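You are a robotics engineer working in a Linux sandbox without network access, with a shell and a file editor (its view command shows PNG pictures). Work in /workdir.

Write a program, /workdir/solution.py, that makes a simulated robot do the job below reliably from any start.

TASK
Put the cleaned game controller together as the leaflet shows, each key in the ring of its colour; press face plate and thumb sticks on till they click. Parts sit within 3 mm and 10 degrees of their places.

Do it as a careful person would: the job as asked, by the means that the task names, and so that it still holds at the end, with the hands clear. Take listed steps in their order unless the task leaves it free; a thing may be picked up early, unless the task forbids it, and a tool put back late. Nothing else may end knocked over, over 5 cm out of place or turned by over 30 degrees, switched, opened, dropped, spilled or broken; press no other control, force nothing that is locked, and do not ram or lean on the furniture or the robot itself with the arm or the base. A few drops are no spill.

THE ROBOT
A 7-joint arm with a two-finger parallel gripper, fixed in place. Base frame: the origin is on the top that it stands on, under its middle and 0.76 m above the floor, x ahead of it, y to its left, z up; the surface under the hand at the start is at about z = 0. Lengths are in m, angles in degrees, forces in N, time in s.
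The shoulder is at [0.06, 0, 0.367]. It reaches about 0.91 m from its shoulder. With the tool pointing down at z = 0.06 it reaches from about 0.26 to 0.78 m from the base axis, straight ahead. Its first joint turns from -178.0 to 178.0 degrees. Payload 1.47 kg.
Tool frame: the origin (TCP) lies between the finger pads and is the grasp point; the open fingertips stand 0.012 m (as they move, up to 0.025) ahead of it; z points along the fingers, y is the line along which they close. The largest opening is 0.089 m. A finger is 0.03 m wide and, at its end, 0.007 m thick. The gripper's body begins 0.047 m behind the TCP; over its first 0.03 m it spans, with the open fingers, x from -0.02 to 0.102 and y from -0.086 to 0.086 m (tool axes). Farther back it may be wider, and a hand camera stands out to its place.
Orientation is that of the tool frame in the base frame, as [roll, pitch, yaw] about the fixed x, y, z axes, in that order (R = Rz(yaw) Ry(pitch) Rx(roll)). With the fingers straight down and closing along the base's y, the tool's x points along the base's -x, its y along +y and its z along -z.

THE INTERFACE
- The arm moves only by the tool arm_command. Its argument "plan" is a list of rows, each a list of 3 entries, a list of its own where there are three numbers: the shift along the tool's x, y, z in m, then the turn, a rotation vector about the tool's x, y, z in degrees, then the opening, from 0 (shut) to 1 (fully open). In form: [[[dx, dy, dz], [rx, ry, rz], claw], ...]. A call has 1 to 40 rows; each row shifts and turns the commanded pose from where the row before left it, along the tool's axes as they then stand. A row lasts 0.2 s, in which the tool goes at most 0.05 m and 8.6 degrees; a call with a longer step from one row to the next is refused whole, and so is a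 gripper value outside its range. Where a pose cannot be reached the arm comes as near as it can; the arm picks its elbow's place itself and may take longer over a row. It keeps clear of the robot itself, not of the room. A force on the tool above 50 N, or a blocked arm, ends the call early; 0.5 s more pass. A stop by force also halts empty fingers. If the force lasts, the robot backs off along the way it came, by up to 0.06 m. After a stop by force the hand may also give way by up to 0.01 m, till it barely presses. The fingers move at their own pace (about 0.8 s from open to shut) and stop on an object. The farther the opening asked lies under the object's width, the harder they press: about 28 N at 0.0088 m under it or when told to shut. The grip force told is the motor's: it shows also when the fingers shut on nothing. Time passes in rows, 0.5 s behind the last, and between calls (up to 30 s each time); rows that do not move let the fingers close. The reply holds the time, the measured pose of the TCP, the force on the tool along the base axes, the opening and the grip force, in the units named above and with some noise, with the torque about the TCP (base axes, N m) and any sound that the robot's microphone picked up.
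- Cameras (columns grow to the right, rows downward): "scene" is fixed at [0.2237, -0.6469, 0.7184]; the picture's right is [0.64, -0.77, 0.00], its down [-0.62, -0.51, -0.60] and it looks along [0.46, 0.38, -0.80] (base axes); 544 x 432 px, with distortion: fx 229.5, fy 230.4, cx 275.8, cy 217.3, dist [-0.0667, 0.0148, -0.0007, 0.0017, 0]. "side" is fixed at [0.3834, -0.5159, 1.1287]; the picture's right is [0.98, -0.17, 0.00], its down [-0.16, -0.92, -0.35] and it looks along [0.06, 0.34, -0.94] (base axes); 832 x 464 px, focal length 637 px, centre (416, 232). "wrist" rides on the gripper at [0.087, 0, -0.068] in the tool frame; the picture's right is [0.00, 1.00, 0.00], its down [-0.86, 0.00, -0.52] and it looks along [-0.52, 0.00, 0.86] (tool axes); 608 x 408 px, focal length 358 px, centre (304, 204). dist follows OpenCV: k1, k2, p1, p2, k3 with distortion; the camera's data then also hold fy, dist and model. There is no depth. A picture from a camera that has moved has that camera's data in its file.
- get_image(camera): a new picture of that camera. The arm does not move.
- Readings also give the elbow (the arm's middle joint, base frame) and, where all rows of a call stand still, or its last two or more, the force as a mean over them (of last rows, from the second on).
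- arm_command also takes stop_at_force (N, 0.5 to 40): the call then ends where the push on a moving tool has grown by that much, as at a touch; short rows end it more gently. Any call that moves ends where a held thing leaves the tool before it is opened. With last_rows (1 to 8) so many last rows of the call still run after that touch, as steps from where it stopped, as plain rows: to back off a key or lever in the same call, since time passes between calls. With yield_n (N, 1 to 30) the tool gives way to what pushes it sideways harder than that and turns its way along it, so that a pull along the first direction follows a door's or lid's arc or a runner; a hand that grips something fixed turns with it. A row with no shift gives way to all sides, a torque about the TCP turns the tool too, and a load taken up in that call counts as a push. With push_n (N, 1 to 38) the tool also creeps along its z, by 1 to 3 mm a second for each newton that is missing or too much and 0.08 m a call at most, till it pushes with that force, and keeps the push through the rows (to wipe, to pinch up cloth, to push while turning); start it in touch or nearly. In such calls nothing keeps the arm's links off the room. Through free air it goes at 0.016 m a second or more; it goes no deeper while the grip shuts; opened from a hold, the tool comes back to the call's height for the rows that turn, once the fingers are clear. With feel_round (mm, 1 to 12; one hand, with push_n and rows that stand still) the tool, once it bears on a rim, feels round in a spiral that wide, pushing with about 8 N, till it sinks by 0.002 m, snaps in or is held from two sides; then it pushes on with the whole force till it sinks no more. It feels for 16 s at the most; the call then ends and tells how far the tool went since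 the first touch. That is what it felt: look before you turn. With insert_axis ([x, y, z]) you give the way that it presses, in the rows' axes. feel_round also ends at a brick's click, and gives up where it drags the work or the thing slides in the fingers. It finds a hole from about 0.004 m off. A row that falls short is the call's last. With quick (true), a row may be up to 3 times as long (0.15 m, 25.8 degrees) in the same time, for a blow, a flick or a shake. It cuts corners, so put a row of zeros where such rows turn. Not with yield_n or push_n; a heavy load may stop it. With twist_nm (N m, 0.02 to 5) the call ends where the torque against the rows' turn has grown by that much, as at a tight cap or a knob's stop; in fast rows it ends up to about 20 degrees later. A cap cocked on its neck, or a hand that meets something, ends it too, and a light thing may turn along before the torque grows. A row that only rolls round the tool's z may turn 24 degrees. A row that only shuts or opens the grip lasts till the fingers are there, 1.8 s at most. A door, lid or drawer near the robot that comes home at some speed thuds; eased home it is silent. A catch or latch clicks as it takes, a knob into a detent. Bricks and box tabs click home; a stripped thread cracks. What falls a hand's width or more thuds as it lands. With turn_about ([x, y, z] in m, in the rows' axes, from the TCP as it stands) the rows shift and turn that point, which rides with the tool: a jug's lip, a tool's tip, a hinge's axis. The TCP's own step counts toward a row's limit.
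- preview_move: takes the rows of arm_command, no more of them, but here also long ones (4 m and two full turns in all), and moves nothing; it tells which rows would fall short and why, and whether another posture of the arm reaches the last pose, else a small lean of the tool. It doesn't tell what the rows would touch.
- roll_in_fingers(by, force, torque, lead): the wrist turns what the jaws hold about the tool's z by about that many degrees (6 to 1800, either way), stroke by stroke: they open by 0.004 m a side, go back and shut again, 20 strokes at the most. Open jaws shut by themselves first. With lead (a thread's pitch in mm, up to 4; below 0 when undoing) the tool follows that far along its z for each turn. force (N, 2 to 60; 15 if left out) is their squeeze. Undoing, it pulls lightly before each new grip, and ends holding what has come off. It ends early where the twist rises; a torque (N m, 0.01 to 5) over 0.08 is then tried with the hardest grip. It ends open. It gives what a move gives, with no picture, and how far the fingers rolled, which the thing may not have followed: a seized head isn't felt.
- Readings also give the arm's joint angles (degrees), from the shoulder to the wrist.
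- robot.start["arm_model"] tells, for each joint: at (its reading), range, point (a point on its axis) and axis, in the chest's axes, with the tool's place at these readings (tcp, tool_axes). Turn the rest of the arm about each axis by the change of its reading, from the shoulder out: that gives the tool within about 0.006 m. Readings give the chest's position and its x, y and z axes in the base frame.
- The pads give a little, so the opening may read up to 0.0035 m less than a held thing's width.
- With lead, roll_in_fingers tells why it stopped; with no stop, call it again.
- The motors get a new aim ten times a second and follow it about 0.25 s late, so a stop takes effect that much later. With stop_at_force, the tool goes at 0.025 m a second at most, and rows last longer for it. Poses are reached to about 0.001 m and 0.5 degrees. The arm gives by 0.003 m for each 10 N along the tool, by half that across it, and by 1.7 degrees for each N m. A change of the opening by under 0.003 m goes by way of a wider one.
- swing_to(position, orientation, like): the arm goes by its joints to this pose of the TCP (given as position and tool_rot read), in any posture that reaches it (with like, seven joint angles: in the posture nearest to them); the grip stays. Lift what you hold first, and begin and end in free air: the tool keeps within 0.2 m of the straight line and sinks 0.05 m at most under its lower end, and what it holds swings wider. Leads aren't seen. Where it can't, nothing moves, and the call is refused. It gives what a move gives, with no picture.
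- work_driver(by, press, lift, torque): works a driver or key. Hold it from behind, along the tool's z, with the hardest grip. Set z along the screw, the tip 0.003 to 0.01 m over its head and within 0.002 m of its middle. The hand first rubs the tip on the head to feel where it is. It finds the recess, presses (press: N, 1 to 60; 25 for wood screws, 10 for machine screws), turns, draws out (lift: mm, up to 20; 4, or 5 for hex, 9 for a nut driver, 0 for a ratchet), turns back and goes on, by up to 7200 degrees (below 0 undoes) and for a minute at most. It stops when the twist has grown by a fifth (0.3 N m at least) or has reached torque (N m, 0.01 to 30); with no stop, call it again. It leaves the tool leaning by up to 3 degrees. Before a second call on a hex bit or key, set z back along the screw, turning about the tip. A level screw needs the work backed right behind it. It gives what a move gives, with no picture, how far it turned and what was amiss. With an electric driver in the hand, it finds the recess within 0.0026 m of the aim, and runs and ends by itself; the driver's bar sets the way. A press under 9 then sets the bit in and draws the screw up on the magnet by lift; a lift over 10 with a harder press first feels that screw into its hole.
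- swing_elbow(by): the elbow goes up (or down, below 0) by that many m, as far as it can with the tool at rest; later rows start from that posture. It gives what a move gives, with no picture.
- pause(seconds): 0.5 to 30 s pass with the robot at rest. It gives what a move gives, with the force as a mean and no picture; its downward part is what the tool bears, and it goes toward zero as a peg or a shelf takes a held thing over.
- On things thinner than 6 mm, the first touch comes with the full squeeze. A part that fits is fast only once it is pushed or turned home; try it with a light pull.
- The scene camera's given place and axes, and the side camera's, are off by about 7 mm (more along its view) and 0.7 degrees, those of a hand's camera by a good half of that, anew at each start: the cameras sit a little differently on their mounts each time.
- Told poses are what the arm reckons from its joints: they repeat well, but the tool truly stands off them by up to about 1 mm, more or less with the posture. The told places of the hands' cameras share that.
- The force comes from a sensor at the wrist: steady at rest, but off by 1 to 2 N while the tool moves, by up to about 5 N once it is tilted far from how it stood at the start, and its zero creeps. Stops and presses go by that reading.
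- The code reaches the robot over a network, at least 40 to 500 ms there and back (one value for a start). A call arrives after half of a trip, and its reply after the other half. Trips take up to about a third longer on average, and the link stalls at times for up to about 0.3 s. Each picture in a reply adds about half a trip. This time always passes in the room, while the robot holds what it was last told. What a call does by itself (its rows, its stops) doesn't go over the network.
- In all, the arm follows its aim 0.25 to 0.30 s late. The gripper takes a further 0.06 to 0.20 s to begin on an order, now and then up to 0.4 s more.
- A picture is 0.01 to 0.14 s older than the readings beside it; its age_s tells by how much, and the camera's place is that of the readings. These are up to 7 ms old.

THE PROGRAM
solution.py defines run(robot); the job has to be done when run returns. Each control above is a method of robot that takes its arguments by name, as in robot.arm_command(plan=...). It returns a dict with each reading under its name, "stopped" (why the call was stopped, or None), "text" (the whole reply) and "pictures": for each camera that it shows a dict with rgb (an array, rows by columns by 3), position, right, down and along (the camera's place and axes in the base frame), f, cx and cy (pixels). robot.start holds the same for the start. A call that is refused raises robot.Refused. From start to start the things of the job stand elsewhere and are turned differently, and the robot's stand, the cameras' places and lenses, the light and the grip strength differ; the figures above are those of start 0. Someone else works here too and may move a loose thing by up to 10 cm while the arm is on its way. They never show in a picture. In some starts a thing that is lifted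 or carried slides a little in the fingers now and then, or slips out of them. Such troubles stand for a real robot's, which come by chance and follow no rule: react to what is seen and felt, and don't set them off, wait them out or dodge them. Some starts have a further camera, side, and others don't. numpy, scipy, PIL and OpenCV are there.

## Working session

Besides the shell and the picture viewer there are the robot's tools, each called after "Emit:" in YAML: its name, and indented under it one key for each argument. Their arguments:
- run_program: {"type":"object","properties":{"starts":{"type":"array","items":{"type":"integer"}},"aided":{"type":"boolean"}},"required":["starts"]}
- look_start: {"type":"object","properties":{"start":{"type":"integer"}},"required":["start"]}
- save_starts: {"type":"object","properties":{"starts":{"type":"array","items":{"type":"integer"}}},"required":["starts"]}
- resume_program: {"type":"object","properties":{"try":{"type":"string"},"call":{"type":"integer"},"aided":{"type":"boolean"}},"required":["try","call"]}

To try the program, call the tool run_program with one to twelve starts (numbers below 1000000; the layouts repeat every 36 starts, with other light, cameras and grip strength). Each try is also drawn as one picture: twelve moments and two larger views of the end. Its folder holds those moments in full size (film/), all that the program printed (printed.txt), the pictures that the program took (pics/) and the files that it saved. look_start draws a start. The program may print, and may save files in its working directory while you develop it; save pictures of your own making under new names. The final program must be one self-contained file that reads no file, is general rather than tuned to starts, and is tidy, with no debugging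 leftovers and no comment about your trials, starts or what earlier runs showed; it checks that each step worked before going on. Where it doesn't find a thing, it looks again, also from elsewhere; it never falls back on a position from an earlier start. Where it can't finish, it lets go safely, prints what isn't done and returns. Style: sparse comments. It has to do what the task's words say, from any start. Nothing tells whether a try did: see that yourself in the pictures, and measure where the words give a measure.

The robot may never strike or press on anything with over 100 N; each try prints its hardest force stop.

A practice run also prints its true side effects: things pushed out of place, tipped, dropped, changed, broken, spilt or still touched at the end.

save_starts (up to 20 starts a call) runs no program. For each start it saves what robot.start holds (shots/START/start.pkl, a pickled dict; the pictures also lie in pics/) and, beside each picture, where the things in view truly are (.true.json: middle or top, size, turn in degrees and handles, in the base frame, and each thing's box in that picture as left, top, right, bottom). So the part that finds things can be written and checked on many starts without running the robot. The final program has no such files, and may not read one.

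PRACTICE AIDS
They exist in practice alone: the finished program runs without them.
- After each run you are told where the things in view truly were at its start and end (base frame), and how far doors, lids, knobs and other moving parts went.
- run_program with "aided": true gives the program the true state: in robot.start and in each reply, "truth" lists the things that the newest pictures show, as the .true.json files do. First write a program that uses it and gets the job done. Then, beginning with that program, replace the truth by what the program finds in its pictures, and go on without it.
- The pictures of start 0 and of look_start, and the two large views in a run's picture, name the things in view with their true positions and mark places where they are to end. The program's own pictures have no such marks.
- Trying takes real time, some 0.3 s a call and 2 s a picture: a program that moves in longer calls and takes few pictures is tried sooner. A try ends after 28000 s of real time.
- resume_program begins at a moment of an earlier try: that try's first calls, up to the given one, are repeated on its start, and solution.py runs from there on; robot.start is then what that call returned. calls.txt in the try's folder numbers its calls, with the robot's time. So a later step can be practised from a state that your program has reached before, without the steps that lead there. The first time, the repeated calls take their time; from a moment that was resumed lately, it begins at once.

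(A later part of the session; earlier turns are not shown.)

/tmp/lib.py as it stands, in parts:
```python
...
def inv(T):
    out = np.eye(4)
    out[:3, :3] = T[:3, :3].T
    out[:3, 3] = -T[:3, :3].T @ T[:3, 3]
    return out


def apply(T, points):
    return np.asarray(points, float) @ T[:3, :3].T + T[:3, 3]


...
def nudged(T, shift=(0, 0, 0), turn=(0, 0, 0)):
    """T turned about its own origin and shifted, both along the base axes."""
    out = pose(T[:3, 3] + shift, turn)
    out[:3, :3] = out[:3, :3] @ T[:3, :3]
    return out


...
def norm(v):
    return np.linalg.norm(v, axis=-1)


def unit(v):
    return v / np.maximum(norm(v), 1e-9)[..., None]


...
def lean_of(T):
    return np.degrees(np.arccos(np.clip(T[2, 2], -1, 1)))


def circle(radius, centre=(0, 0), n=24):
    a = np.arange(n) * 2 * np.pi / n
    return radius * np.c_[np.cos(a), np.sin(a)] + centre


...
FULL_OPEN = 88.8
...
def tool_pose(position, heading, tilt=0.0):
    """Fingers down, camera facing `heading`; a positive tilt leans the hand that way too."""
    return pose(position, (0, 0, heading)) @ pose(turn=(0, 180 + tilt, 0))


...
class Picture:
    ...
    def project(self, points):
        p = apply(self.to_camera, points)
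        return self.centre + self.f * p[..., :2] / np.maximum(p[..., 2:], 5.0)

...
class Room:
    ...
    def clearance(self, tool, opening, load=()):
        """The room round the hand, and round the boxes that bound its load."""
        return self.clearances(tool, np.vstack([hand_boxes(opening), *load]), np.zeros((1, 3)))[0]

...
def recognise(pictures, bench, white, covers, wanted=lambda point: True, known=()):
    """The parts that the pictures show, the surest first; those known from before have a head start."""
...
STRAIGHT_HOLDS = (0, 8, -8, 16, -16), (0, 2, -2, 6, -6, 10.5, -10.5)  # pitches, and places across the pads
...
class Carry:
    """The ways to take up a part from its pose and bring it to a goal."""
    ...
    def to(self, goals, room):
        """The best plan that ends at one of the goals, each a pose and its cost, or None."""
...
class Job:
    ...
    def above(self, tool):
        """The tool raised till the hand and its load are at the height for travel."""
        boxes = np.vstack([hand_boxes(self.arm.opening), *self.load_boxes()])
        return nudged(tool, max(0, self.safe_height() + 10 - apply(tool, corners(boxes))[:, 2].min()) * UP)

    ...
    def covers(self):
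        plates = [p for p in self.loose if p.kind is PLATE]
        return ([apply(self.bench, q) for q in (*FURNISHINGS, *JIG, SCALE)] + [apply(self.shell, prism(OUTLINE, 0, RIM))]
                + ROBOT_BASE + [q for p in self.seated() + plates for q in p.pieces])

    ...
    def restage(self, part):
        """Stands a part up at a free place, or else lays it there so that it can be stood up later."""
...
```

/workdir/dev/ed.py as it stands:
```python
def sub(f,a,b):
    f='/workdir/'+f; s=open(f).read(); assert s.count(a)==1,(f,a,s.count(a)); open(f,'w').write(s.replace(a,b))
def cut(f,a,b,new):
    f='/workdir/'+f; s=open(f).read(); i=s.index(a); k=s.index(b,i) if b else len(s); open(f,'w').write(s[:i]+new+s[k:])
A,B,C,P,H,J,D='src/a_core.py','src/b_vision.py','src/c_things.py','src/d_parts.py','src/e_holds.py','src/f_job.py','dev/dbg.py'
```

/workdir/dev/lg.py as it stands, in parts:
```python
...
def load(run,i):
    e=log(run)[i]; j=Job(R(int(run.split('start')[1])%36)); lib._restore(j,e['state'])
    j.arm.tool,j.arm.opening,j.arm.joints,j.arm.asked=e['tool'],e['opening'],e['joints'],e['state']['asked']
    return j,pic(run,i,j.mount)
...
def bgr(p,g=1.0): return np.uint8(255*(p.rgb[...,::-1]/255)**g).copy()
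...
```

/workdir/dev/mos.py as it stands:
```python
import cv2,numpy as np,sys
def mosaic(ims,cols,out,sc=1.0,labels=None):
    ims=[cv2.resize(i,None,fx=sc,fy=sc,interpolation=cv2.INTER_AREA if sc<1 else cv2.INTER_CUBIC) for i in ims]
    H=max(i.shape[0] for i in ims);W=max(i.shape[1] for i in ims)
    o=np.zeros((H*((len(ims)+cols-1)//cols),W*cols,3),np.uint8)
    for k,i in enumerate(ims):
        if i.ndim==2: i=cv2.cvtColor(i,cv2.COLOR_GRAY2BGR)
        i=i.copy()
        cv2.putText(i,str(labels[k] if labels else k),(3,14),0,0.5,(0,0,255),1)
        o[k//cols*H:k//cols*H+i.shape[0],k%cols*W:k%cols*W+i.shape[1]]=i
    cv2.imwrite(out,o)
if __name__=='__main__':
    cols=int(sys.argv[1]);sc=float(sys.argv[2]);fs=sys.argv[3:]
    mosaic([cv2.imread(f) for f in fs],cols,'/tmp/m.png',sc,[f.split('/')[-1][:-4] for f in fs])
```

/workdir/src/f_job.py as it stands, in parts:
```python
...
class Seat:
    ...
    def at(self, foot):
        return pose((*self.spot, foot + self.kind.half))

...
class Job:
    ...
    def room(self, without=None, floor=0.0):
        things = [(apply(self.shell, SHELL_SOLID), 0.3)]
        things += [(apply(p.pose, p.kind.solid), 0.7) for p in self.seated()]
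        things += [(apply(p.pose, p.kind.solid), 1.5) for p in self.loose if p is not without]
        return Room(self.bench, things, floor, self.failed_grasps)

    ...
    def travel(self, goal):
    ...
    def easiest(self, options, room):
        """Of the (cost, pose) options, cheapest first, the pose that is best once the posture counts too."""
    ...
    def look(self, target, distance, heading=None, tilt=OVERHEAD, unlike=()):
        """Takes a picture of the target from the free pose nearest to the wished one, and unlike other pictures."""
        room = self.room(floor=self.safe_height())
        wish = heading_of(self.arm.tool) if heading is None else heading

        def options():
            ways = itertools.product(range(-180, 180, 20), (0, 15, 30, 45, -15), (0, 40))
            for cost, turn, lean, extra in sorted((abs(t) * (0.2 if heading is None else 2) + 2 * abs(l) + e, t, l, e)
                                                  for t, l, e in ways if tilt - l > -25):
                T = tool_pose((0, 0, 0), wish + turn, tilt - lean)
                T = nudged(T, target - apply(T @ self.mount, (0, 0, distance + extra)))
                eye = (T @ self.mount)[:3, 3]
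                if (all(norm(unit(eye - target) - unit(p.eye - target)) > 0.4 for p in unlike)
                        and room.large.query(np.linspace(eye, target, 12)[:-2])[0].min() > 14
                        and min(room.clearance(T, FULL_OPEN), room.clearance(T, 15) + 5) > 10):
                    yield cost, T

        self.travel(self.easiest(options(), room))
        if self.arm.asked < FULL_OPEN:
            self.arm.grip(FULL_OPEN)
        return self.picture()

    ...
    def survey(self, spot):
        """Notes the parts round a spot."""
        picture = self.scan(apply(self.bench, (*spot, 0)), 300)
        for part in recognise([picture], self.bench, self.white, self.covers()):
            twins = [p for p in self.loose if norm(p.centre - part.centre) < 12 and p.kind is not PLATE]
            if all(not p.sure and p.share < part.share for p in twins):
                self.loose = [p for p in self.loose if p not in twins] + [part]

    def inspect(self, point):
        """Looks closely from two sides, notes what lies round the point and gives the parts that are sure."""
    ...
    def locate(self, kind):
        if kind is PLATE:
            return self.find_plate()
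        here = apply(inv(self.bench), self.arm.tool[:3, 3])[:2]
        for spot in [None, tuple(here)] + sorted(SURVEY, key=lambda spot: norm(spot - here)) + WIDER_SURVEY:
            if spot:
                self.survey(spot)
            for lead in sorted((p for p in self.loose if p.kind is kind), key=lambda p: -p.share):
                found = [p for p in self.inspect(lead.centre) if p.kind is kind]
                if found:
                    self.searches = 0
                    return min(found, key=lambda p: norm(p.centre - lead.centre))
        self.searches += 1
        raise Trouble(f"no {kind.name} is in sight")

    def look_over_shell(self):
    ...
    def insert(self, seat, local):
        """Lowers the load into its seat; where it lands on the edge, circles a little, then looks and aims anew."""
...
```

```bash
cd /workdir; tail -32 runs/045_start54/notes.txt | cut -c1-180; echo; tail -40 runs/045_start65/notes.txt | cut -c1-180; tail -12 runs/045_start54/moves.txt | cut -c1-170;  tail -22 runs/045_start65/moves.txt | cut -c1-170
```

```text
 420 p57 hover [ 0.3 -0.1 -0.0] 0.86 0.85
 426 p57 gripped 10.80 [-0.5 -0.5 -0.4]
 432 p58 in hand [-0.0 -0.1 1.3] 1.00
 432 p58 shell [-0.9 -0.9 0.2 1.0] 0.92
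 437 p58 down [ 0.7 -0.0] 12.62 14.20
 444 p59 shell [-0.9 -0.5 0.0 1.0] 0.93
 444 p59 sits red key [ 0.5 -0.7 0.1] 0.62 0.07
 453 p62 found yellow key [175.3 52.4  6.3] 90.00 0.82
 453 p62 restage yellow key 90.00 90.00 [-6.0 -0.0 22.2] 3.31 [ 0.0 85.0 5.4] 25.41 77.76
 480 p63 hover [-0.3 0.3 0.0] 0.75 0.92
 486 p63 gripped 20.40 [-0.1 -0.5 -0.6]
 509 p65 found yellow key [ 0.0 84.6 5.9] 89.99 0.91
 509 p65 restage yellow key 89.99 0.00 [-9.5 0.0 25.4] 4.39 [140.0 -94.0 10.2] 48.60 48.60
 524 p66 hover [-0.2 -0.1 -0.0] 0.45 0.83
 530 p66 gripped 10.80 [ 1.4 1.1 -0.8]
 562 p68 found yellow key [139.1 -94.6 10.5] 0.05 0.95
 562 p68 hold [10.5 0.0 23.2] 0.00 10.80 7.09 12.99
 571 p69 hover [-0.4 -0.3 0.0] 0.79 0.92
 577 p69 gripped 11.20 [ 0.1 0.4 -0.5]
 581 p70 in hand [-0.8 -0.2 1.7] 0.90
 581 p70 shell [-1.0 -0.7 0.3 1.0] 0.89
 586 p70 down [-0.0 -0.2] 11.91 14.20
 593 p71 shell [-1.0 -0.7 -0.0 0.9] 0.91
 593 p71 sits yellow key [ 0.3 -0.3 0.1] 0.74 0.02
 605 p73 TROUBLE no free pose for the hand
 608 p74 TROUBLE no free pose for the hand
 610 p75 TROUBLE no free pose for the hand
 613 p76 TROUBLE no free pose for the hand
 616 p77 TROUBLE no free pose for the hand
 618 p78 TROUBLE no free pose for the hand
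 621 p79 TROUBLE no free pose for the hand
 624 p80 TROUBLE no free pose for the hand

  34 p8 plate [-128.4 128.9  5.3  0.1  -0.0  0.0] 0.94
  73 p14 found battery [235.4  5.8  5.9] 0.10 0.85
  73 p14 hold [ 6.2 0.0 26.0] -16.00 35.80 9.48 13.58
  80 p15 hover [ 0.4 0.2 -0.1] 0.75 0.88
  86 p15 gripped 36.00 [-0.4 -0.1 0.1]
  93 p16 in hand [1.1 0.0 4.1] 0.93
  93 p16 shell [ 0.4 0.1 0.1 -0.0] 0.93
  99 p16 down [0.5 0.4] 6.38 8.50
 106 p17 shell [ 0.2 0.1 -0.1 0.0] 0.96
 106 p17 sits battery [ 0.7 0.0 -0.3] 0.89 0.04
 117 p20 found motor [ 199.9 -212.0  1.0] 0.02 0.57
 117 p20 hold [-6.0 0.0 26.3] 0.00 16 2.32 28.22
 125 p21 hover [ 0.9 -0.5 0.0] 0.84 0.66
 131 p21 gripped 16.10 [ 0.0 -0.4 -1.2]
 136 p21 TROUBLE the held thing left the tool; the commanded pose is now the measured one
 143 p22 changes [5.4 5.2]
 154 p25 fallen motor [63.5 17.6 15.5] 23.86 0.00
 162 p28 fallen motor [50.5 33.4 13.1] 19.28 0.00
 168 p30 found motor [193.9 -99.7  6.5] 0.01 0.54
 168 p30 hold [-6.0 0.0 26.3] 0.00 16 2.32 28.22
 181 p31 hover [-0.2 -0.5 -0.0] 0.79 0.46
 187 p31 gripped 16.10 [-0.0 0.5 -1.4]
 192 p32 in hand [-0.1 -0.1 0.2] 0.89
 192 p32 shell [-0.2 0.3 0.0 -0.1] 0.89
 196 p32 down [ 0.0 -0.2] 11.73 12.50
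 203 p33 shell [ 0.1 0.2 -0.1 -0.1] 0.91
 203 p33 sits motor [ 0.1 0.6 -0.1] 0.72 0.07
 215 p36 found motor [ 138.4 -132.9  1.6] 89.96 0.61
 215 p36 restage motor 89.96 0.00 [-7.5 0.0 26.3] 1.97 [ 80.0 -94.0  6.5] 112.44 112.44
 237 p37 hover [-0.6 -0.8 -0.0] 0.70 0.33
 244 p37 gripped 16.10 [-0.0 0.3 -0.9]
 255 p37 TROUBLE the held thing left the tool; the commanded pose is now the measured one
 263 p38 changes []
 286 p43 TROUBLE no free pose for the hand
 293 p43 TROUBLE no free pose for the hand
 295 p43 TROUBLE no free pose for the hand
 296 p43 TROUBLE no free pose for the hand
 298 p43 TROUBLE no free pose for the hand
 300 p43 TROUBLE no free pose for the hand
 301 p43 TROUBLE no free pose for the hand
 611.9 [224.3  94.9  92.7] t-20 w88.3 F[-0.8 -0.3 -0.2]   q[-60.5, 30.9, -2.1, 123.8, -36.6, 7.8, -127.5]
 612.9 [224.3  94.9  92.7] t-20 w88.3 F[-0.8 -0.3 -0.3]   q[-60.5, 30.9, -2.1, 123.8, -36.6, 7.8, -127.5]
 614.6 [224.3  94.9  92.7] t-20 w88.3 F[-1.  -0.1 -0.2]   q[-60.5, 30.9, -2.1, 123.8, -36.6, 7.8, -127.5]
 615.7 [224.3  94.9  92.7] t-20 w88.3 F[-1.  -0.1 -0.2]   q[-60.5, 30.9, -2.1, 123.8, -36.6, 7.8, -127.5]
 617.3 [224.3  94.9  92.7] t-20 w88.3 F[-0.9 -0.2 -0.3]   q[-60.5, 30.9, -2.1, 123.8, -36.6, 7.8, -127.5]
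 618.4 [224.3  94.9  92.7] t-20 w88.3 F[-0.7 -0.3 -0.2]   q[-60.5, 30.9, -2.1, 123.8, -36.6, 7.8, -127.5]
 620.2 [224.3  94.9  92.7] t-20 w88.3 F[-0.9 -0.3 -0.2]   q[-60.5, 30.9, -2.1, 123.8, -36.6, 7.8, -127.5]
 621.3 [224.3  94.9  92.7] t-20 w88.3 F[-0.9 -0.3 -0.2]   q[-60.5, 30.9, -2.1, 123.8, -36.6, 7.8, -127.5]
 623.0 [224.3  94.9  92.7] t-20 w88.3 F[-0.9 -0.3  0. ]   q[-60.5, 30.9, -2.1, 123.8, -36.6, 7.8, -127.5]
 624.1 [224.3  94.9  92.7] t-20 w88.3 F[-0.9 -0.4 -0.1]   q[-60.5, 30.9, -2.1, 123.8, -36.6, 7.8, -127.5]
 625.8 [224.3  94.9  92.7] t-20 w88.3 F[-1.  -0.3  0.1]   q[-60.5, 30.9, -2.1, 123.8, -36.6, 7.8, -127.5]
 627.1 [224.3  94.9  92.7] t-20 w88.3 F[-0.9 -0.4 -0.2]   q[-60.5, 30.9, -2.1, 123.8, -36.6, 7.8, -127.5]
 256.2 [  98.6 -173.2  110.1] t-6 w11.9 F[0.4 0.1 0.4]   q[-89.6, 14.7, 37.9, 148.1, 26.2, 11.6, 27.6]
 258.3 [  99.  -173.4  109.9] t-6 w88.9 F[0.4 0.2 0.4]   q[-89.6, 14.7, 37.9, 148.1, 26.2, 11.5, 27.6]
 260.1 [ 44.  -84.9 111.3] t1 w88.9 F[0.5 0.5 0.3]   q[-53.6, 6.1, 17.3, 152.9, -5.9, 19.4, 60.6]
 261.7 [ -3.4 -36.  129.9] t15 w88.9 F[0.2 0.5 0.4]   q[-17.8, -2.3, -3.0, 157.9, -38.5, 26.7, 94.9]
 263.3 [-34.   13.8 153.3] t31 w88.9 F[0.3 0.6 0.2]   q[16.0, -10.8, -21.2, 163.0, -71.0, 34.1, 128.3]
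 265.9 [   8.4 -148.   152.7] t31 w88.9 F[-0.2  0.8  0.3]   q[-13.9, -10.7, -21.6, 163.1, -71.6, 33.9, 128.6]
 267.6 [ 115.7 -110.9  129.1] t20 w88.9 F[0.  0.8 0.2]   q[-24.2, 12.2, -11.0, 140.5, -43.3, 27.0, 89.0]
 269.4 [222.1 -59.   65.4] t10 w88.9 F[0.1 0.6 0.1]   q[-32.5, 35.0, -2.6, 118.3, -13.5, 19.2, 48.1]
 271.2 [243.5 -80.2  92.2] t-5 w88.9 F[0.2 0.2 0.1]   q[-41.4, 37.3, 2.1, 104.5, 5.1, 40.1, 66.6]
 276.6 [122.8 -50.7  69.3] t10 w88.9 F[ 0.2  0.8 -0.2]   q[-30.6, 24.7, -0.6, 133.5, -26.9, 22.1, 104.4]
 278.8 [125.  -80.   95.5] t-5 w88.9 F[0.5 0.4 0.1]   q[-38.6, 19.4, 1.4, 136.2, 11.1, 22.6, 103.1]
 283.4 [ 32.5 -94.5  95.3] t0 w88.9 F[-0.1  0.5  0. ]   q[-33.8, 8.0, -2.5, 153.9, 1.0, 18.0, 102.4]
 284.9 [-30.6  -9.7 143.9] t12 w88.9 F[-0.1  0.7  0. ]   q[-14.5, -7.9, -0.6, 160.1, -24.6, 29.5, 109.6]
 286.3 [-67.4  28.5 195.7] t31 w88.9 F[-0.3  0.8  0.1]   q[3.7, -23.4, 2.3, 166.3, -49.2, 40.4, 115.7]
 293.1 [-67.2  28.5 195.6] t31 w88.9 F[-0.3  0.8  0. ]   q[3.6, -23.3, 2.3, 166.2, -49.0, 40.4, 115.6]
 294.7 [-67.2  28.5 195.6] t31 w88.9 F[-0.4  0.7 -0.1]   q[3.6, -23.3, 2.3, 166.2, -49.0, 40.4, 115.6]
 296.3 [-67.2  28.5 195.6] t31 w88.9 F[-0.2  0.6 -0.1]   q[3.6, -23.3, 2.3, 166.2, -49.0, 40.4, 115.6]
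 297.9 [-67.2  28.5 195.6] t31 w88.9 F[-0.2  0.6  0. ]   q[3.6, -23.3, 2.3, 166.2, -49.0, 40.4, 115.6]
 299.5 [-67.2  28.5 195.6] t31 w88.9 F[-0.3  0.7  0. ]   q[3.6, -23.3, 2.3, 166.2, -49.0, 40.4, 115.6]
 301.1 [-67.2  28.5 195.6] t31 w88.9 F[-0.2  0.8 -0.2]   q[3.6, -23.3, 2.3, 166.2, -49.0, 40.4, 115.6]
 302.6 [-67.2  28.5 195.6] t31 w88.9 F[-0.4  0.8  0. ]   q[3.6, -23.3, 2.3, 166.2, -49.0, 40.4, 115.6]
 304.0 [-67.2  28.5 195.6] t31 w88.9 F[-0.4  0.7  0. ]   q[3.6, -23.3, 2.3, 166.2, -49.0, 40.4, 115.6]
```

View /workdir/runs/045_start65/film.png

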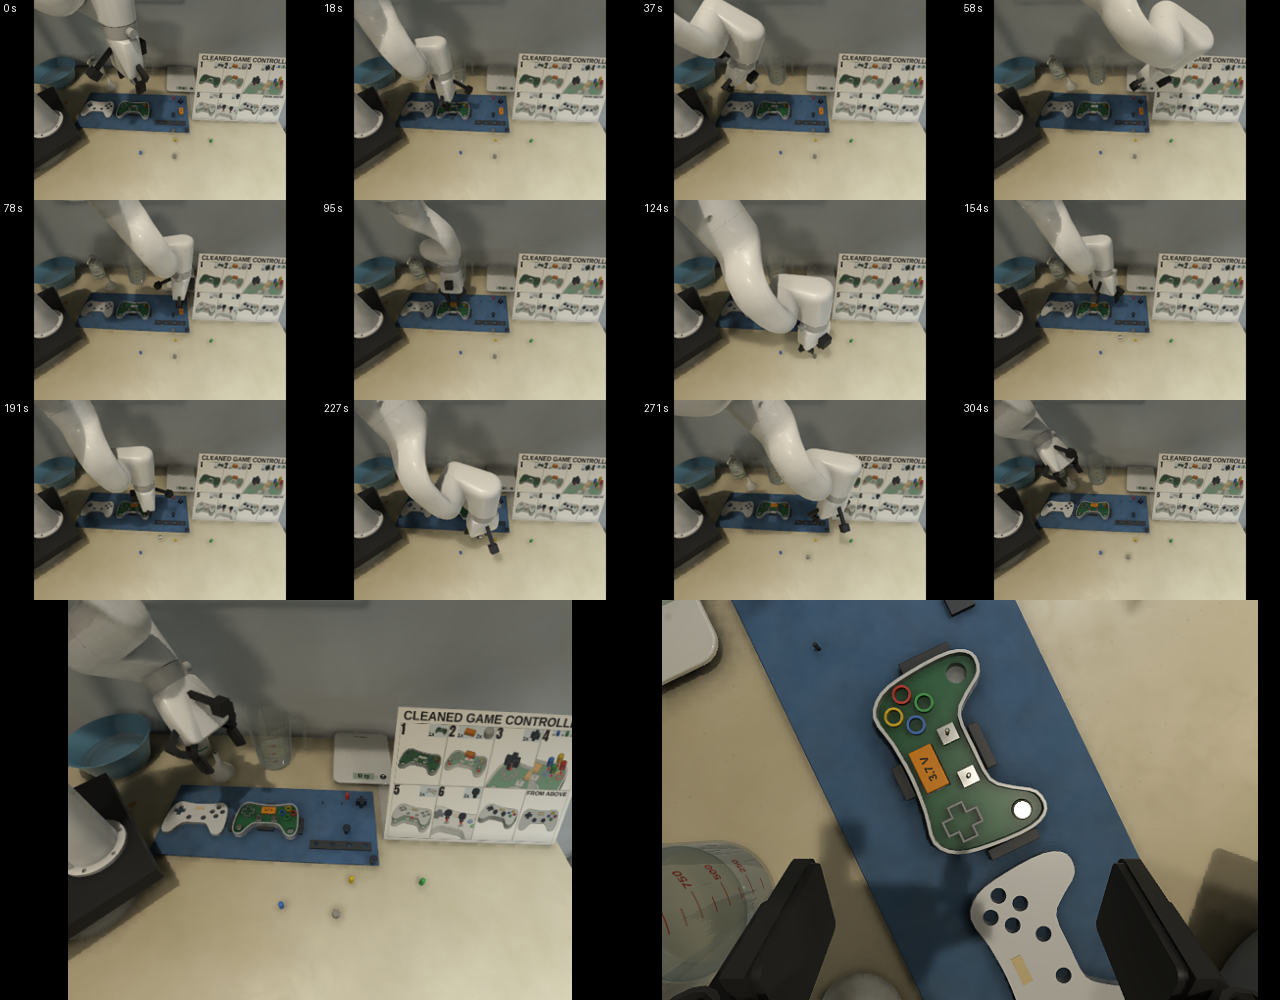

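View /workdir/runs/045_start54/film.png

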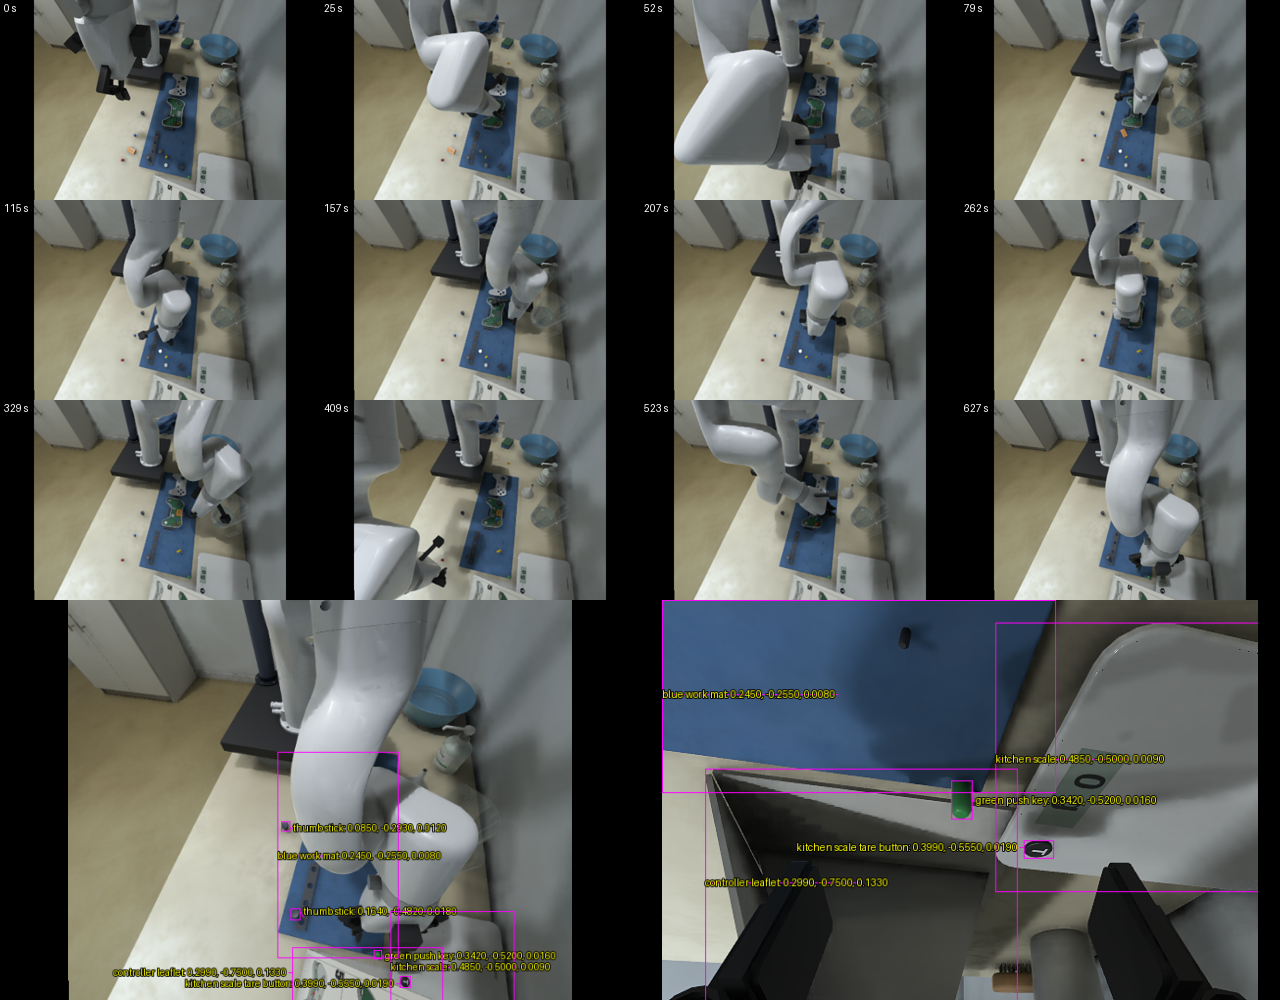

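```bash
cd /workdir/dev; cat > t_tmp.py <<'E'
from lg import *
j,p=load('045_start65',43)
found=recognise([p],j.bench,j.white,j.covers())
for q in found: print(q.kind.name,apply(inv(j.bench),q.centre),lean_of(q.pose),q.share)
im=bgr(p,0.7)
for q in found: cv2.circle(im,tuple(np.int32(p.project(q.centre))),14,(0,0,255),1)
cv2.imwrite('/tmp/m.png',im)
E
python t_tmp.py; cd ..; python - <<'E'
import glob,re,collections
picks=collections.Counter(); slips=collections.Counter(); slides=collections.Counter()
for f in sorted(glob.glob('runs/0[2-4]*/notes.txt')):
    n=int(f.split('/')[1][:3])
    if n not in (19,20,29,30,44,45): continue
    kind=None
    for l in open(f):
        m=re.search(r'(found|restage) (\w+ key|motor|battery|face plate|thumb stick)',l)
        if m: kind=re.sub(r'(blue|red|yellow|green) ','',m[2]); re_=m[1]
        if ' hold ' in l or 'restage' in l: last=l.strip()
        if 'gripped' in l: picks[kind]+=1
        if 'left the tool' in l: slips[kind]+=1; print(f.split('/')[1],kind,last[:100])
        if 'has slid' in l: slides[kind]+=1
print(picks,slips,slides,sep='\n')
E
```

```text
motor [-122.4  184.8    2. ] 90.0064178692758 0.26483313747066317
020_start14 key 543 p61 hold [10.5 0.0 23.2] 0.00 10.80 10.04
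020_start2 key 344 p42 hold [-0.0 0.0 22.2] 0.00 10.80 7.41
020_start28 battery 128 p16 hold [-2.0 0.0 28.0] 0.00 35.80 10.21
030_start29 key 367 p46 hold [-0.0 0.0 23.2] 0.00 10.80 8.47
044_start48 face plate 537 p75 hold [ -0.0 -13.5 23.3] -16.00 58.20 7.00 17.80
044_start55 motor 150 p23 hold [ 0.0 0.0 26.3] 0.00 16 2.32 26.92
045_start54 battery 61 p14 hold [-2.0 0.0 28.0] 0.00 35.80 6.06 11.21
045_start65 motor 117 p20 hold [-6.0 0.0 26.3] 0.00 16 2.32 28.22
045_start65 motor 215 p36 restage motor 89.96 0.00 [-7.5 0.0 26.3] 1.97 [ 80.0 -94.0  6.5] 112.44 112.44
045_start70 key 359 p51 hold [10.5 0.0 23.2] 0.00 10.80 7.09 10.62
045_start71 key 282 p44 hold [-0.0 0.0 23.2] 0.00 10.80 7.09 8.94
Counter({'key': 120, 'motor': 52, 'battery': 38, 'thumb stick': 35, 'cross key': 27, 'face plate': 25})
Counter({'key': 5, 'motor': 3, 'battery': 2, 'face plate': 1})
Counter({'key': 15, 'cross key': 4, 'battery': 4, 'thumb stick': 3, 'face plate': 2})
```

View /tmp/m.png

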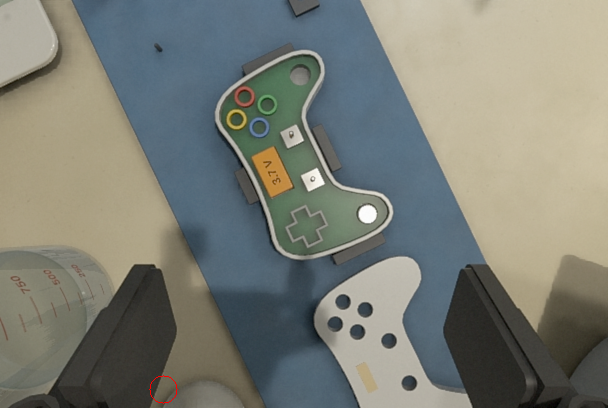

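```bash
cd /workdir; cat > /tmp/e.py <<'E'
import sys; sys.path.insert(0,'/workdir/dev')
from ed import *
cut(J,'''        def options():
            ways''','''        if self.arm.asked < FULL_OPEN:''','''        options = []
        for turn, lean in itertools.product(range(-180, 180, 20), (0, 15, 30, 45, -15)):
            tool = tool_pose((0, 0, 0), wish + turn, max(tilt - lean, -25))
            camera = tool @ self.mount
            for extra, aside in itertools.product((0, 40, 90), (0, 0.3, -0.3)):
                eye = target - camera[:3, :3] @ (aside, 0, 1) * (distance + extra)
                alike = max([0] + [0.4 - norm(unit(eye - target) - unit(p.eye - target)) for p in unlike])
                cost = abs(turn) * (0.2 if heading is None else 2) + 2 * abs(lean) + extra + 300 * abs(aside)
                options.append((cost + 2000 * alike, tool, eye))

        def free_options():
            for cost, tool, eye in sorted(options, key=lambda option: option[0]):
                T = nudged(tool, eye - apply(tool, self.mount[:3, 3]))
                if (room.large.query(np.linspace(eye, target, 12)[:-2])[0].min() > 14
                        and min(room.clearance(T, FULL_OPEN), room.clearance(T, 15) + 5) > 10):
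                    yield cost, T

        self.travel(self.easiest(free_options(), room))
''')
sub(J,'''            if spot:
                self.survey(spot)
            for lead in sorted((p for p in self.loose if p.kind is kind), key=lambda p: -p.share):
                found = [p for p in self.inspect(lead.centre) if p.kind is kind]
                if found:
                    self.searches = 0
                    return min(found, key=lambda p: norm(p.centre - lead.centre))
''','''            if spot:
                with contextlib.suppress(NoWay):
                    self.survey(spot)
            for lead in sorted((p for p in self.loose if p.kind is kind), key=lambda p: -p.share):
                with contextlib.suppress(NoWay):
                    found = [p for p in self.inspect(lead.centre) if p.kind is kind]
                    if found:
                        self.searches = 0
                        return min(found, key=lambda p: norm(p.centre - lead.centre))
''')
E
python /tmp/e.py; sh build.sh; sed -n '/def look(/,/def find_bench/p' src/f_job.py; cd dev; cat > t_tmp.py <<'E'
from lg import *
lib.note=lambda *a: None
j,p=load('045_start54',72)
class FP:
    def __init__(s,T): s.eye=(T@j.mount)[:3,3]
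j.picture=lambda: FP(j.arm.tool); j.arm.grip=lambda o:None
g=[q for q in j.loose if q.kind.name=='green key'][0]; print(apply(inv(j.bench),g.centre))
for pt in (g.centre,apply(j.bench,(265,60,10)),apply(j.bench,(275,0,4)),apply(j.bench,(-122,185,2)),apply(j.bench,(99,274,2)),apply(j.bench,(190,0,10))):
  try:
    t=time.time(); ps=[j.look(pt,150,tilt=25)]; T1=j.arm.tool; ps.append(j.look(pt,140,tilt=-5,unlike=ps))
    print(apply(inv(j.bench),pt),[ (q.eye-pt)@j.bench[:3,:3] for q in ps], norm(unit(ps[0].eye-pt)-unit(ps[1].eye-pt)),time.time()-t)
  except Trouble as e: print(apply(inv(j.bench),pt),e,time.time()-t)
t=time.time()
carry = Carry(j.arm, g.kind, g.pose, STRAIGHT_HOLDS, j.room(g)); seat=j.seats[7]
plan=carry.to([(j.shell @ seat.at(seat.release), 0)], j.room()); print(plan and (plan.cost,plan.span),time.time()-t)
E
python t_tmp.py
```

```text
    def look(self, target, distance, heading=None, tilt=OVERHEAD, unlike=()):
        """Takes a picture of the target from the free pose nearest to the wished one, and unlike other pictures."""
        room = self.room(floor=self.safe_height())
        wish = heading_of(self.arm.tool) if heading is None else heading

        options = []
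        for turn, lean in itertools.product(range(-180, 180, 20), (0, 15, 30, 45, -15)):
            tool = tool_pose((0, 0, 0), wish + turn, max(tilt - lean, -25))
            camera = tool @ self.mount
            for extra, aside in itertools.product((0, 40, 90), (0, 0.3, -0.3)):
                eye = target - camera[:3, :3] @ (aside, 0, 1) * (distance + extra)
                alike = max([0] + [0.4 - norm(unit(eye - target) - unit(p.eye - target)) for p in unlike])
                cost = abs(turn) * (0.2 if heading is None else 2) + 2 * abs(lean) + extra + 300 * abs(aside)
                options.append((cost + 2000 * alike, tool, eye))

        def free_options():
            for cost, tool, eye in sorted(options, key=lambda option: option[0]):
                T = nudged(tool, eye - apply(tool, self.mount[:3, 3]))
                if (room.large.query(np.linspace(eye, target, 12)[:-2])[0].min() > 14
                        and min(room.clearance(T, FULL_OPEN), room.clearance(T, 15) + 5) > 10):
                    yield cost, T

        self.travel(self.easiest(free_options(), room))
        if self.arm.asked < FULL_OPEN:
            self.arm.grip(FULL_OPEN)
        return self.picture()

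    def find_bench(self):
[265.1 102.8  10.8]
[265.1 102.8  10.8] [array([ -9.4, -59.5, 189. ]), array([-138.5,   21.6,  112.9])] 0.896263440115617 1.6536900997161865
[265.  60.  10.] [array([-25.3, -14.7, 187.7]), array([-138.5,   21.6,  112.9])] 0.757169514389433 1.3096144199371338
[275.   0.   4.] [array([-18.8, -22.4, 187.7]), array([-137.5,  -27. ,  112.9])] 0.7571695143894313 1.070444107055664
[-122.  185.    2.] [array([ 15.7,  20.3, 238.6]), array([   3.5, -179.1,  144.3])] 0.9390457932834002 2.1167609691619873
[ 99. 274.   2.] [array([  67.3, -174.3,  150.6]), array([130.3, -75. , 112.8])] 0.5273246894060359 1.1089839935302734
[190.   0.  10.] [array([ 19.8,   4.3, 188.9]), array([104.9, -16.3, 145.4])] 0.525687084846609 0.7875947952270508
None 1.0380375385284424
```

```bash
cd /workdir/dev; cat >> t_tmp.py <<'E'
lib.note=print
j.pick=lambda part,plan: (print('pick',lean_of(plan.source@plan.tool)-180, j.room(part).clearance(plan.source@plan.tool,plan.width+10)), j.travel(j.above(plan.source@plan.tool)))
j.set_down=lambda g:None
j.arm.opening=j.arm.asked=21
t=time.time(); print(j.restage(g),time.time()-t)
E
python t_tmp.py | tail -4; cd ..; grep -c . runs/045_start54/calls.txt; tail -30 runs/045_start54/calls.txt | cut -c1-120 | head -12
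```

```text
None 0.9868781566619873
restage green key 0.027567221662860963 8.537736462515939e-07 [-4.9  0.  25.3] 5.123059409388613 [ 0.  85.  10.2] 24.825825640480026 24.825825640480026
pick -24.97905900553323 0.3399437665939331
True 12.340385675430298
325
296 593.0 s get_image
297 594.9 s swing_to
298 596.3 s swing_to
299 596.5 s get_image
300 598.7 s swing_to
301 604.7 s swing_to
302 604.9 s get_image
303 606.4 s arm_command
304 607.5 s swing_to
305 607.6 s get_image
306 609.1 s arm_command
307 610.2 s swing_to
```

Emit:
run_program:
  starts: [90,101,37,39,40,41,42,43]

```text
start 90: the program ran to its end; ended at 654 s after 353 calls; force stops 0; side effects: none; picture: runs/046_start90/film.png
truly, at the start (base frame, m): rumble motor middle [0.211, -0.448, 0.013], turned -146.0 degrees; rumble motor middle [0.245, -0.496, 0.013], turned -10.0 degrees; orange battery middle [0.084, -0.472, 0.007], turned 170.0 degrees; yellow push key middle [0.241, -0.465, 0.016], turned 162.0 degrees; red push key middle [0.06, -0.518, 0.01], turned 19.0 degrees; green push key middle [0.342, -0.52, 0.016], turned -136.0 degrees; blue push key middle [0.079, -0.405, 0.01], turned 97.0 degrees; cross key middle [0.307, -0.49, 0.016], turned -90.0 degrees; face plate middle [0.239, -0.073, 0.011], turned -90.0 degrees; thumb stick middle [0.085, -0.293, 0.012], turned -112.0 degrees; thumb stick middle [0.164, -0.482, 0.018], turned -139.0 degrees; controller shell middle [0.239, -0.255, 0.022], turned -90.0 degrees; blue work mat middle [0.245, -0.255, 0.008], turned -90.0 degrees; controller leaflet middle [0.3, -0.75, 0.133], turned -90.0 degrees; kitchen scale tare button middle [0.399, -0.555, 0.019], slid to -0.0 (shut 0.0, open 0.002)
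truly, at the end (base frame, m): 
truly, parts that move: kitchen scale tare button slides from 0 (shut) to 2 (open) mm: -0 at the start, -0 to -0 on the way, -0 at the end
filled 11 clicks 3 cpu 118

start 101: the program ran to its end; ended at 1114 s after 501 calls; force stops 0; side effects: none; picture: runs/046_start101/film.png
truly, at the start (base frame, m): 
truly, at the end (base frame, m): 
truly, parts that move: left bench drawer slides from 0 (shut) to 310 (open) mm: 0 at the start, 0 to 0 on the way, 0 at the end; kitchen scale tare button slides from 0 (shut) to 2 (open) mm: -0 at the start, -0 to -0 on the way, -0 at the end
the face plate has slid in the fingers
the face plate is no longer where it was seen
the fingers cannot get at the face plate
the face plate is no longer where it was seen
the fingers cannot get at the face plate
the face plate is no longer where it was seen
the fingers cannot get at the face plate
the fingers cannot get at the face plate
Stopped: the fingers cannot get at the face plate. Not in place: face plate, thumb stick, thumb stick.
filled 8 clicks 0 cpu 554

start 37: the program ran to its end; ended at 1558 s after 600 calls; force stops 0; side effects: none; picture: runs/046_start37/film.png
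truly, at the start (base frame, m): 
truly, at the end (base frame, m): rumble motor middle [0.349, -0.221, 0.02], turned -73.0 degrees; rumble motor middle [0.436, -0.309, 0.02], turned -164.0 degrees; orange battery middle [0.431, -0.227, 0.02], turned 134.0 degrees; yellow push key middle [0.472, -0.257, 0.031], turned 148.0 degrees; red push key middle [0.472, -0.276, 0.031], turned 162.0 degrees; green push key middle [0.453, -0.276, 0.031], turned -32.0 degrees; blue push key middle [0.453, -0.257, 0.031], turned -167.0 degrees; cross key middle [0.392, -0.196, 0.031], turned -135.0 degrees; face plate middle [0.413, -0.245, 0.005], turned -44.0 degrees; thumb stick middle [0.633, -0.131, 0.018], turned -45.0 degrees; thumb stick middle [0.703, -0.198, 0.018], turned -67.0 degrees; controller shell middle [0.413, -0.244, 0.025], turned -45.0 degrees; blue work mat middle [0.495, -0.078, 0.008], turned -45.0 degrees; right bench drawer middle [0.593, -0.454, -0.127], slid to 0.0 (shut 0.0, open 0.31)
truly, parts that move: right bench drawer slides from 0 (shut) to 310 (open) mm: 0 at the start, 0 to 0 on the way, 0 at the end; kitchen scale tare button slides from 0 (shut) to 2 (open) mm: -0 at the start, -0 to -0 on the way, -0 at the end; left bench drawer slides from 0 (shut) to 310 (open) mm: 0 at the start, 0 to 0 on the way, 0 at the end
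the motor is no longer where it was seen
the held thing left the tool; the commanded pose is now the me
the face plate is not in sight
the face plate is not in sight
the face plate is not in sight
the face plate is not in sight
the face plate is not in sight
the face plate is no longer where it was seen
the face plate is not in sight
Stopped: the face plate is not in sight. Not in place: face plate, thumb stick, thumb stick.
filled 8 clicks 0 cpu 558

start 39: the program ran to its end; ended at 1007 s after 485 calls; force stops 0; side effects: none; picture: runs/046_start39/film.png
truly, at the start (base frame, m): 
truly, at the end (base frame, m): 
truly, parts that move: kitchen scale tare button slides from 0 (shut) to 2 (open) mm: -0 at the start, -0 to -0 on the way, -0 at the end
the motor has slid in the fingers
the held thing left the tool; the commanded pose is now the me
no clear way for the hand
the thumb stick has slid in the fingers
the thumb stick has slid in the fingers
filled 11 clicks 3 cpu 196

start 40: the program ran to its end; ended at 979 s after 453 calls; force stops 0; side effects: none; picture: runs/046_start40/film.png
truly, at the start (base frame, m): 
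truly, at the end (base frame, m): 
truly, parts that move: left bench drawer slides from 0 (shut) to 310 (open) mm: 0 at the start, 0 to 0 on the way, 0 at the end; right bench drawer slides from 0 (shut) to 310 (open) mm: 0 at the start, 0 to 0 on the way, 0 at the end; kitchen scale tare button slides from 0 (shut) to 2 (open) mm: -0 at the start, -0 to -0 on the way, -0 at the end
the held thing left the tool; the commanded pose is now the me
the face plate has slid in the fingers
stopped in row 11: the held thing left the tool; the commanded
the face plate is no longer where it was seen
the face plate is no longer where it was seen
the face plate is no longer where it was seen
the face plate is no longer where it was seen
the face plate is no longer where it was seen
the face plate is no longer where it was seen
Stopped: the face plate is no longer where it was seen. Not in place: face plate, thumb stick, thumb stick.
filled 8 clicks 0 cpu 334

start 41: the program ran to its end; ended at 644 s after 297 calls; force stops 0; side effects: none; picture: runs/046_start41/film.png
truly, at the start (base frame, m): rumble motor middle [0.575, -0.299, 0.013], turned -125.0 degrees; rumble motor middle [0.622, -0.205, 0.013], turned -45.0 degrees; orange battery middle [0.661, -0.244, 0.013], turned 45.0 degrees; yellow push key middle [0.473, -0.342, 0.01], turned 14.0 degrees; red push key middle [0.696, -0.201, 0.016], turned 31.0 degrees; green push key middle [0.618, -0.293, 0.016], turned -45.0 degrees; blue push key middle [0.605, -0.249, 0.016], turned 124.0 degrees; cross key middle [0.654, -0.367, 0.01], turned -61.0 degrees; face plate middle [0.362, 0.047, 0.011], turned -45.0 degrees; thumb stick middle [0.521, -0.387, 0.012], turned -80.0 degrees; thumb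 stick middle [0.668, -0.166, 0.018], turned -45.0 degrees; controller shell middle [0.491, -0.082, 0.022], turned -45.0 degrees; blue work mat middle [0.495, -0.078, 0.008], turned -45.0 degrees
truly, at the end (base frame, m): 
truly, parts that move: kitchen scale tare button slides from 0 (shut) to 2 (open) mm: -0 at the start, -0 to -0 on the way, -0 at the end
filled 11 clicks 3 cpu 94

start 42: the program ran to its end; ended at 780 s after 418 calls; force stops 0; side effects: none; picture: runs/046_start42/film.png
truly, at the start (base frame, m): rumble motor middle [0.52, -0.102, 0.013], turned -45.0 degrees; rumble motor middle [0.602, -0.296, 0.007], turned 147.0 degrees; orange battery middle [0.335, -0.143, 0.007], turned 59.0 degrees; yellow push key middle [0.573, -0.254, 0.01], turned 146.0 degrees; red push key middle [0.504, -0.208, 0.016], turned 155.0 degrees; green push key middle [0.327, -0.265, 0.01], turned 66.0 degrees; blue push key middle [0.494, -0.168, 0.016], turned -45.0 degrees; cross key middle [0.642, -0.109, 0.016], turned 120.0 degrees; face plate middle [0.307, 0.103, 0.011], turned -135.0 degrees; thumb stick middle [0.562, -0.06, 0.018], turned -45.0 degrees; thumb stick middle [0.581, -0.13, 0.018], turned 161.0 degrees; controller shell middle [0.42, -0.011, 0.022], turned -45.0 degrees; blue work mat middle [0.424, -0.007, 0.008], turned -45.0 degrees
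truly, at the end (base frame, m): 
truly, parts that move: kitchen scale tare button slides from 0 (shut) to 2 (open) mm: -0 at the start, -0 to -0 on the way, -0 at the end
the motor has slid in the fingers
the green key has slid in the fingers
no clear way for the hand
filled 11 clicks 3 cpu 136

start 43: the program ran to its end; ended at 744 s after 364 calls; force stops 0; side effects: none; picture: runs/046_start43/film.png
truly, at the start (base frame, m): 
truly, at the end (base frame, m): 
truly, parts that move: right bench drawer slides from 0 (shut) to 310 (open) mm: 0 at the start, 0 to 0 on the way, 0 at the end; kitchen scale tare button slides from 0 (shut) to 2 (open) mm: -0 at the start, -0 to -0 on the way, -0 at the end; left bench drawer slides from 0 (shut) to 310 (open) mm: 0 at the start, 0 to 0 on the way, 0 at the end
filled 11 clicks 3 cpu 163
```

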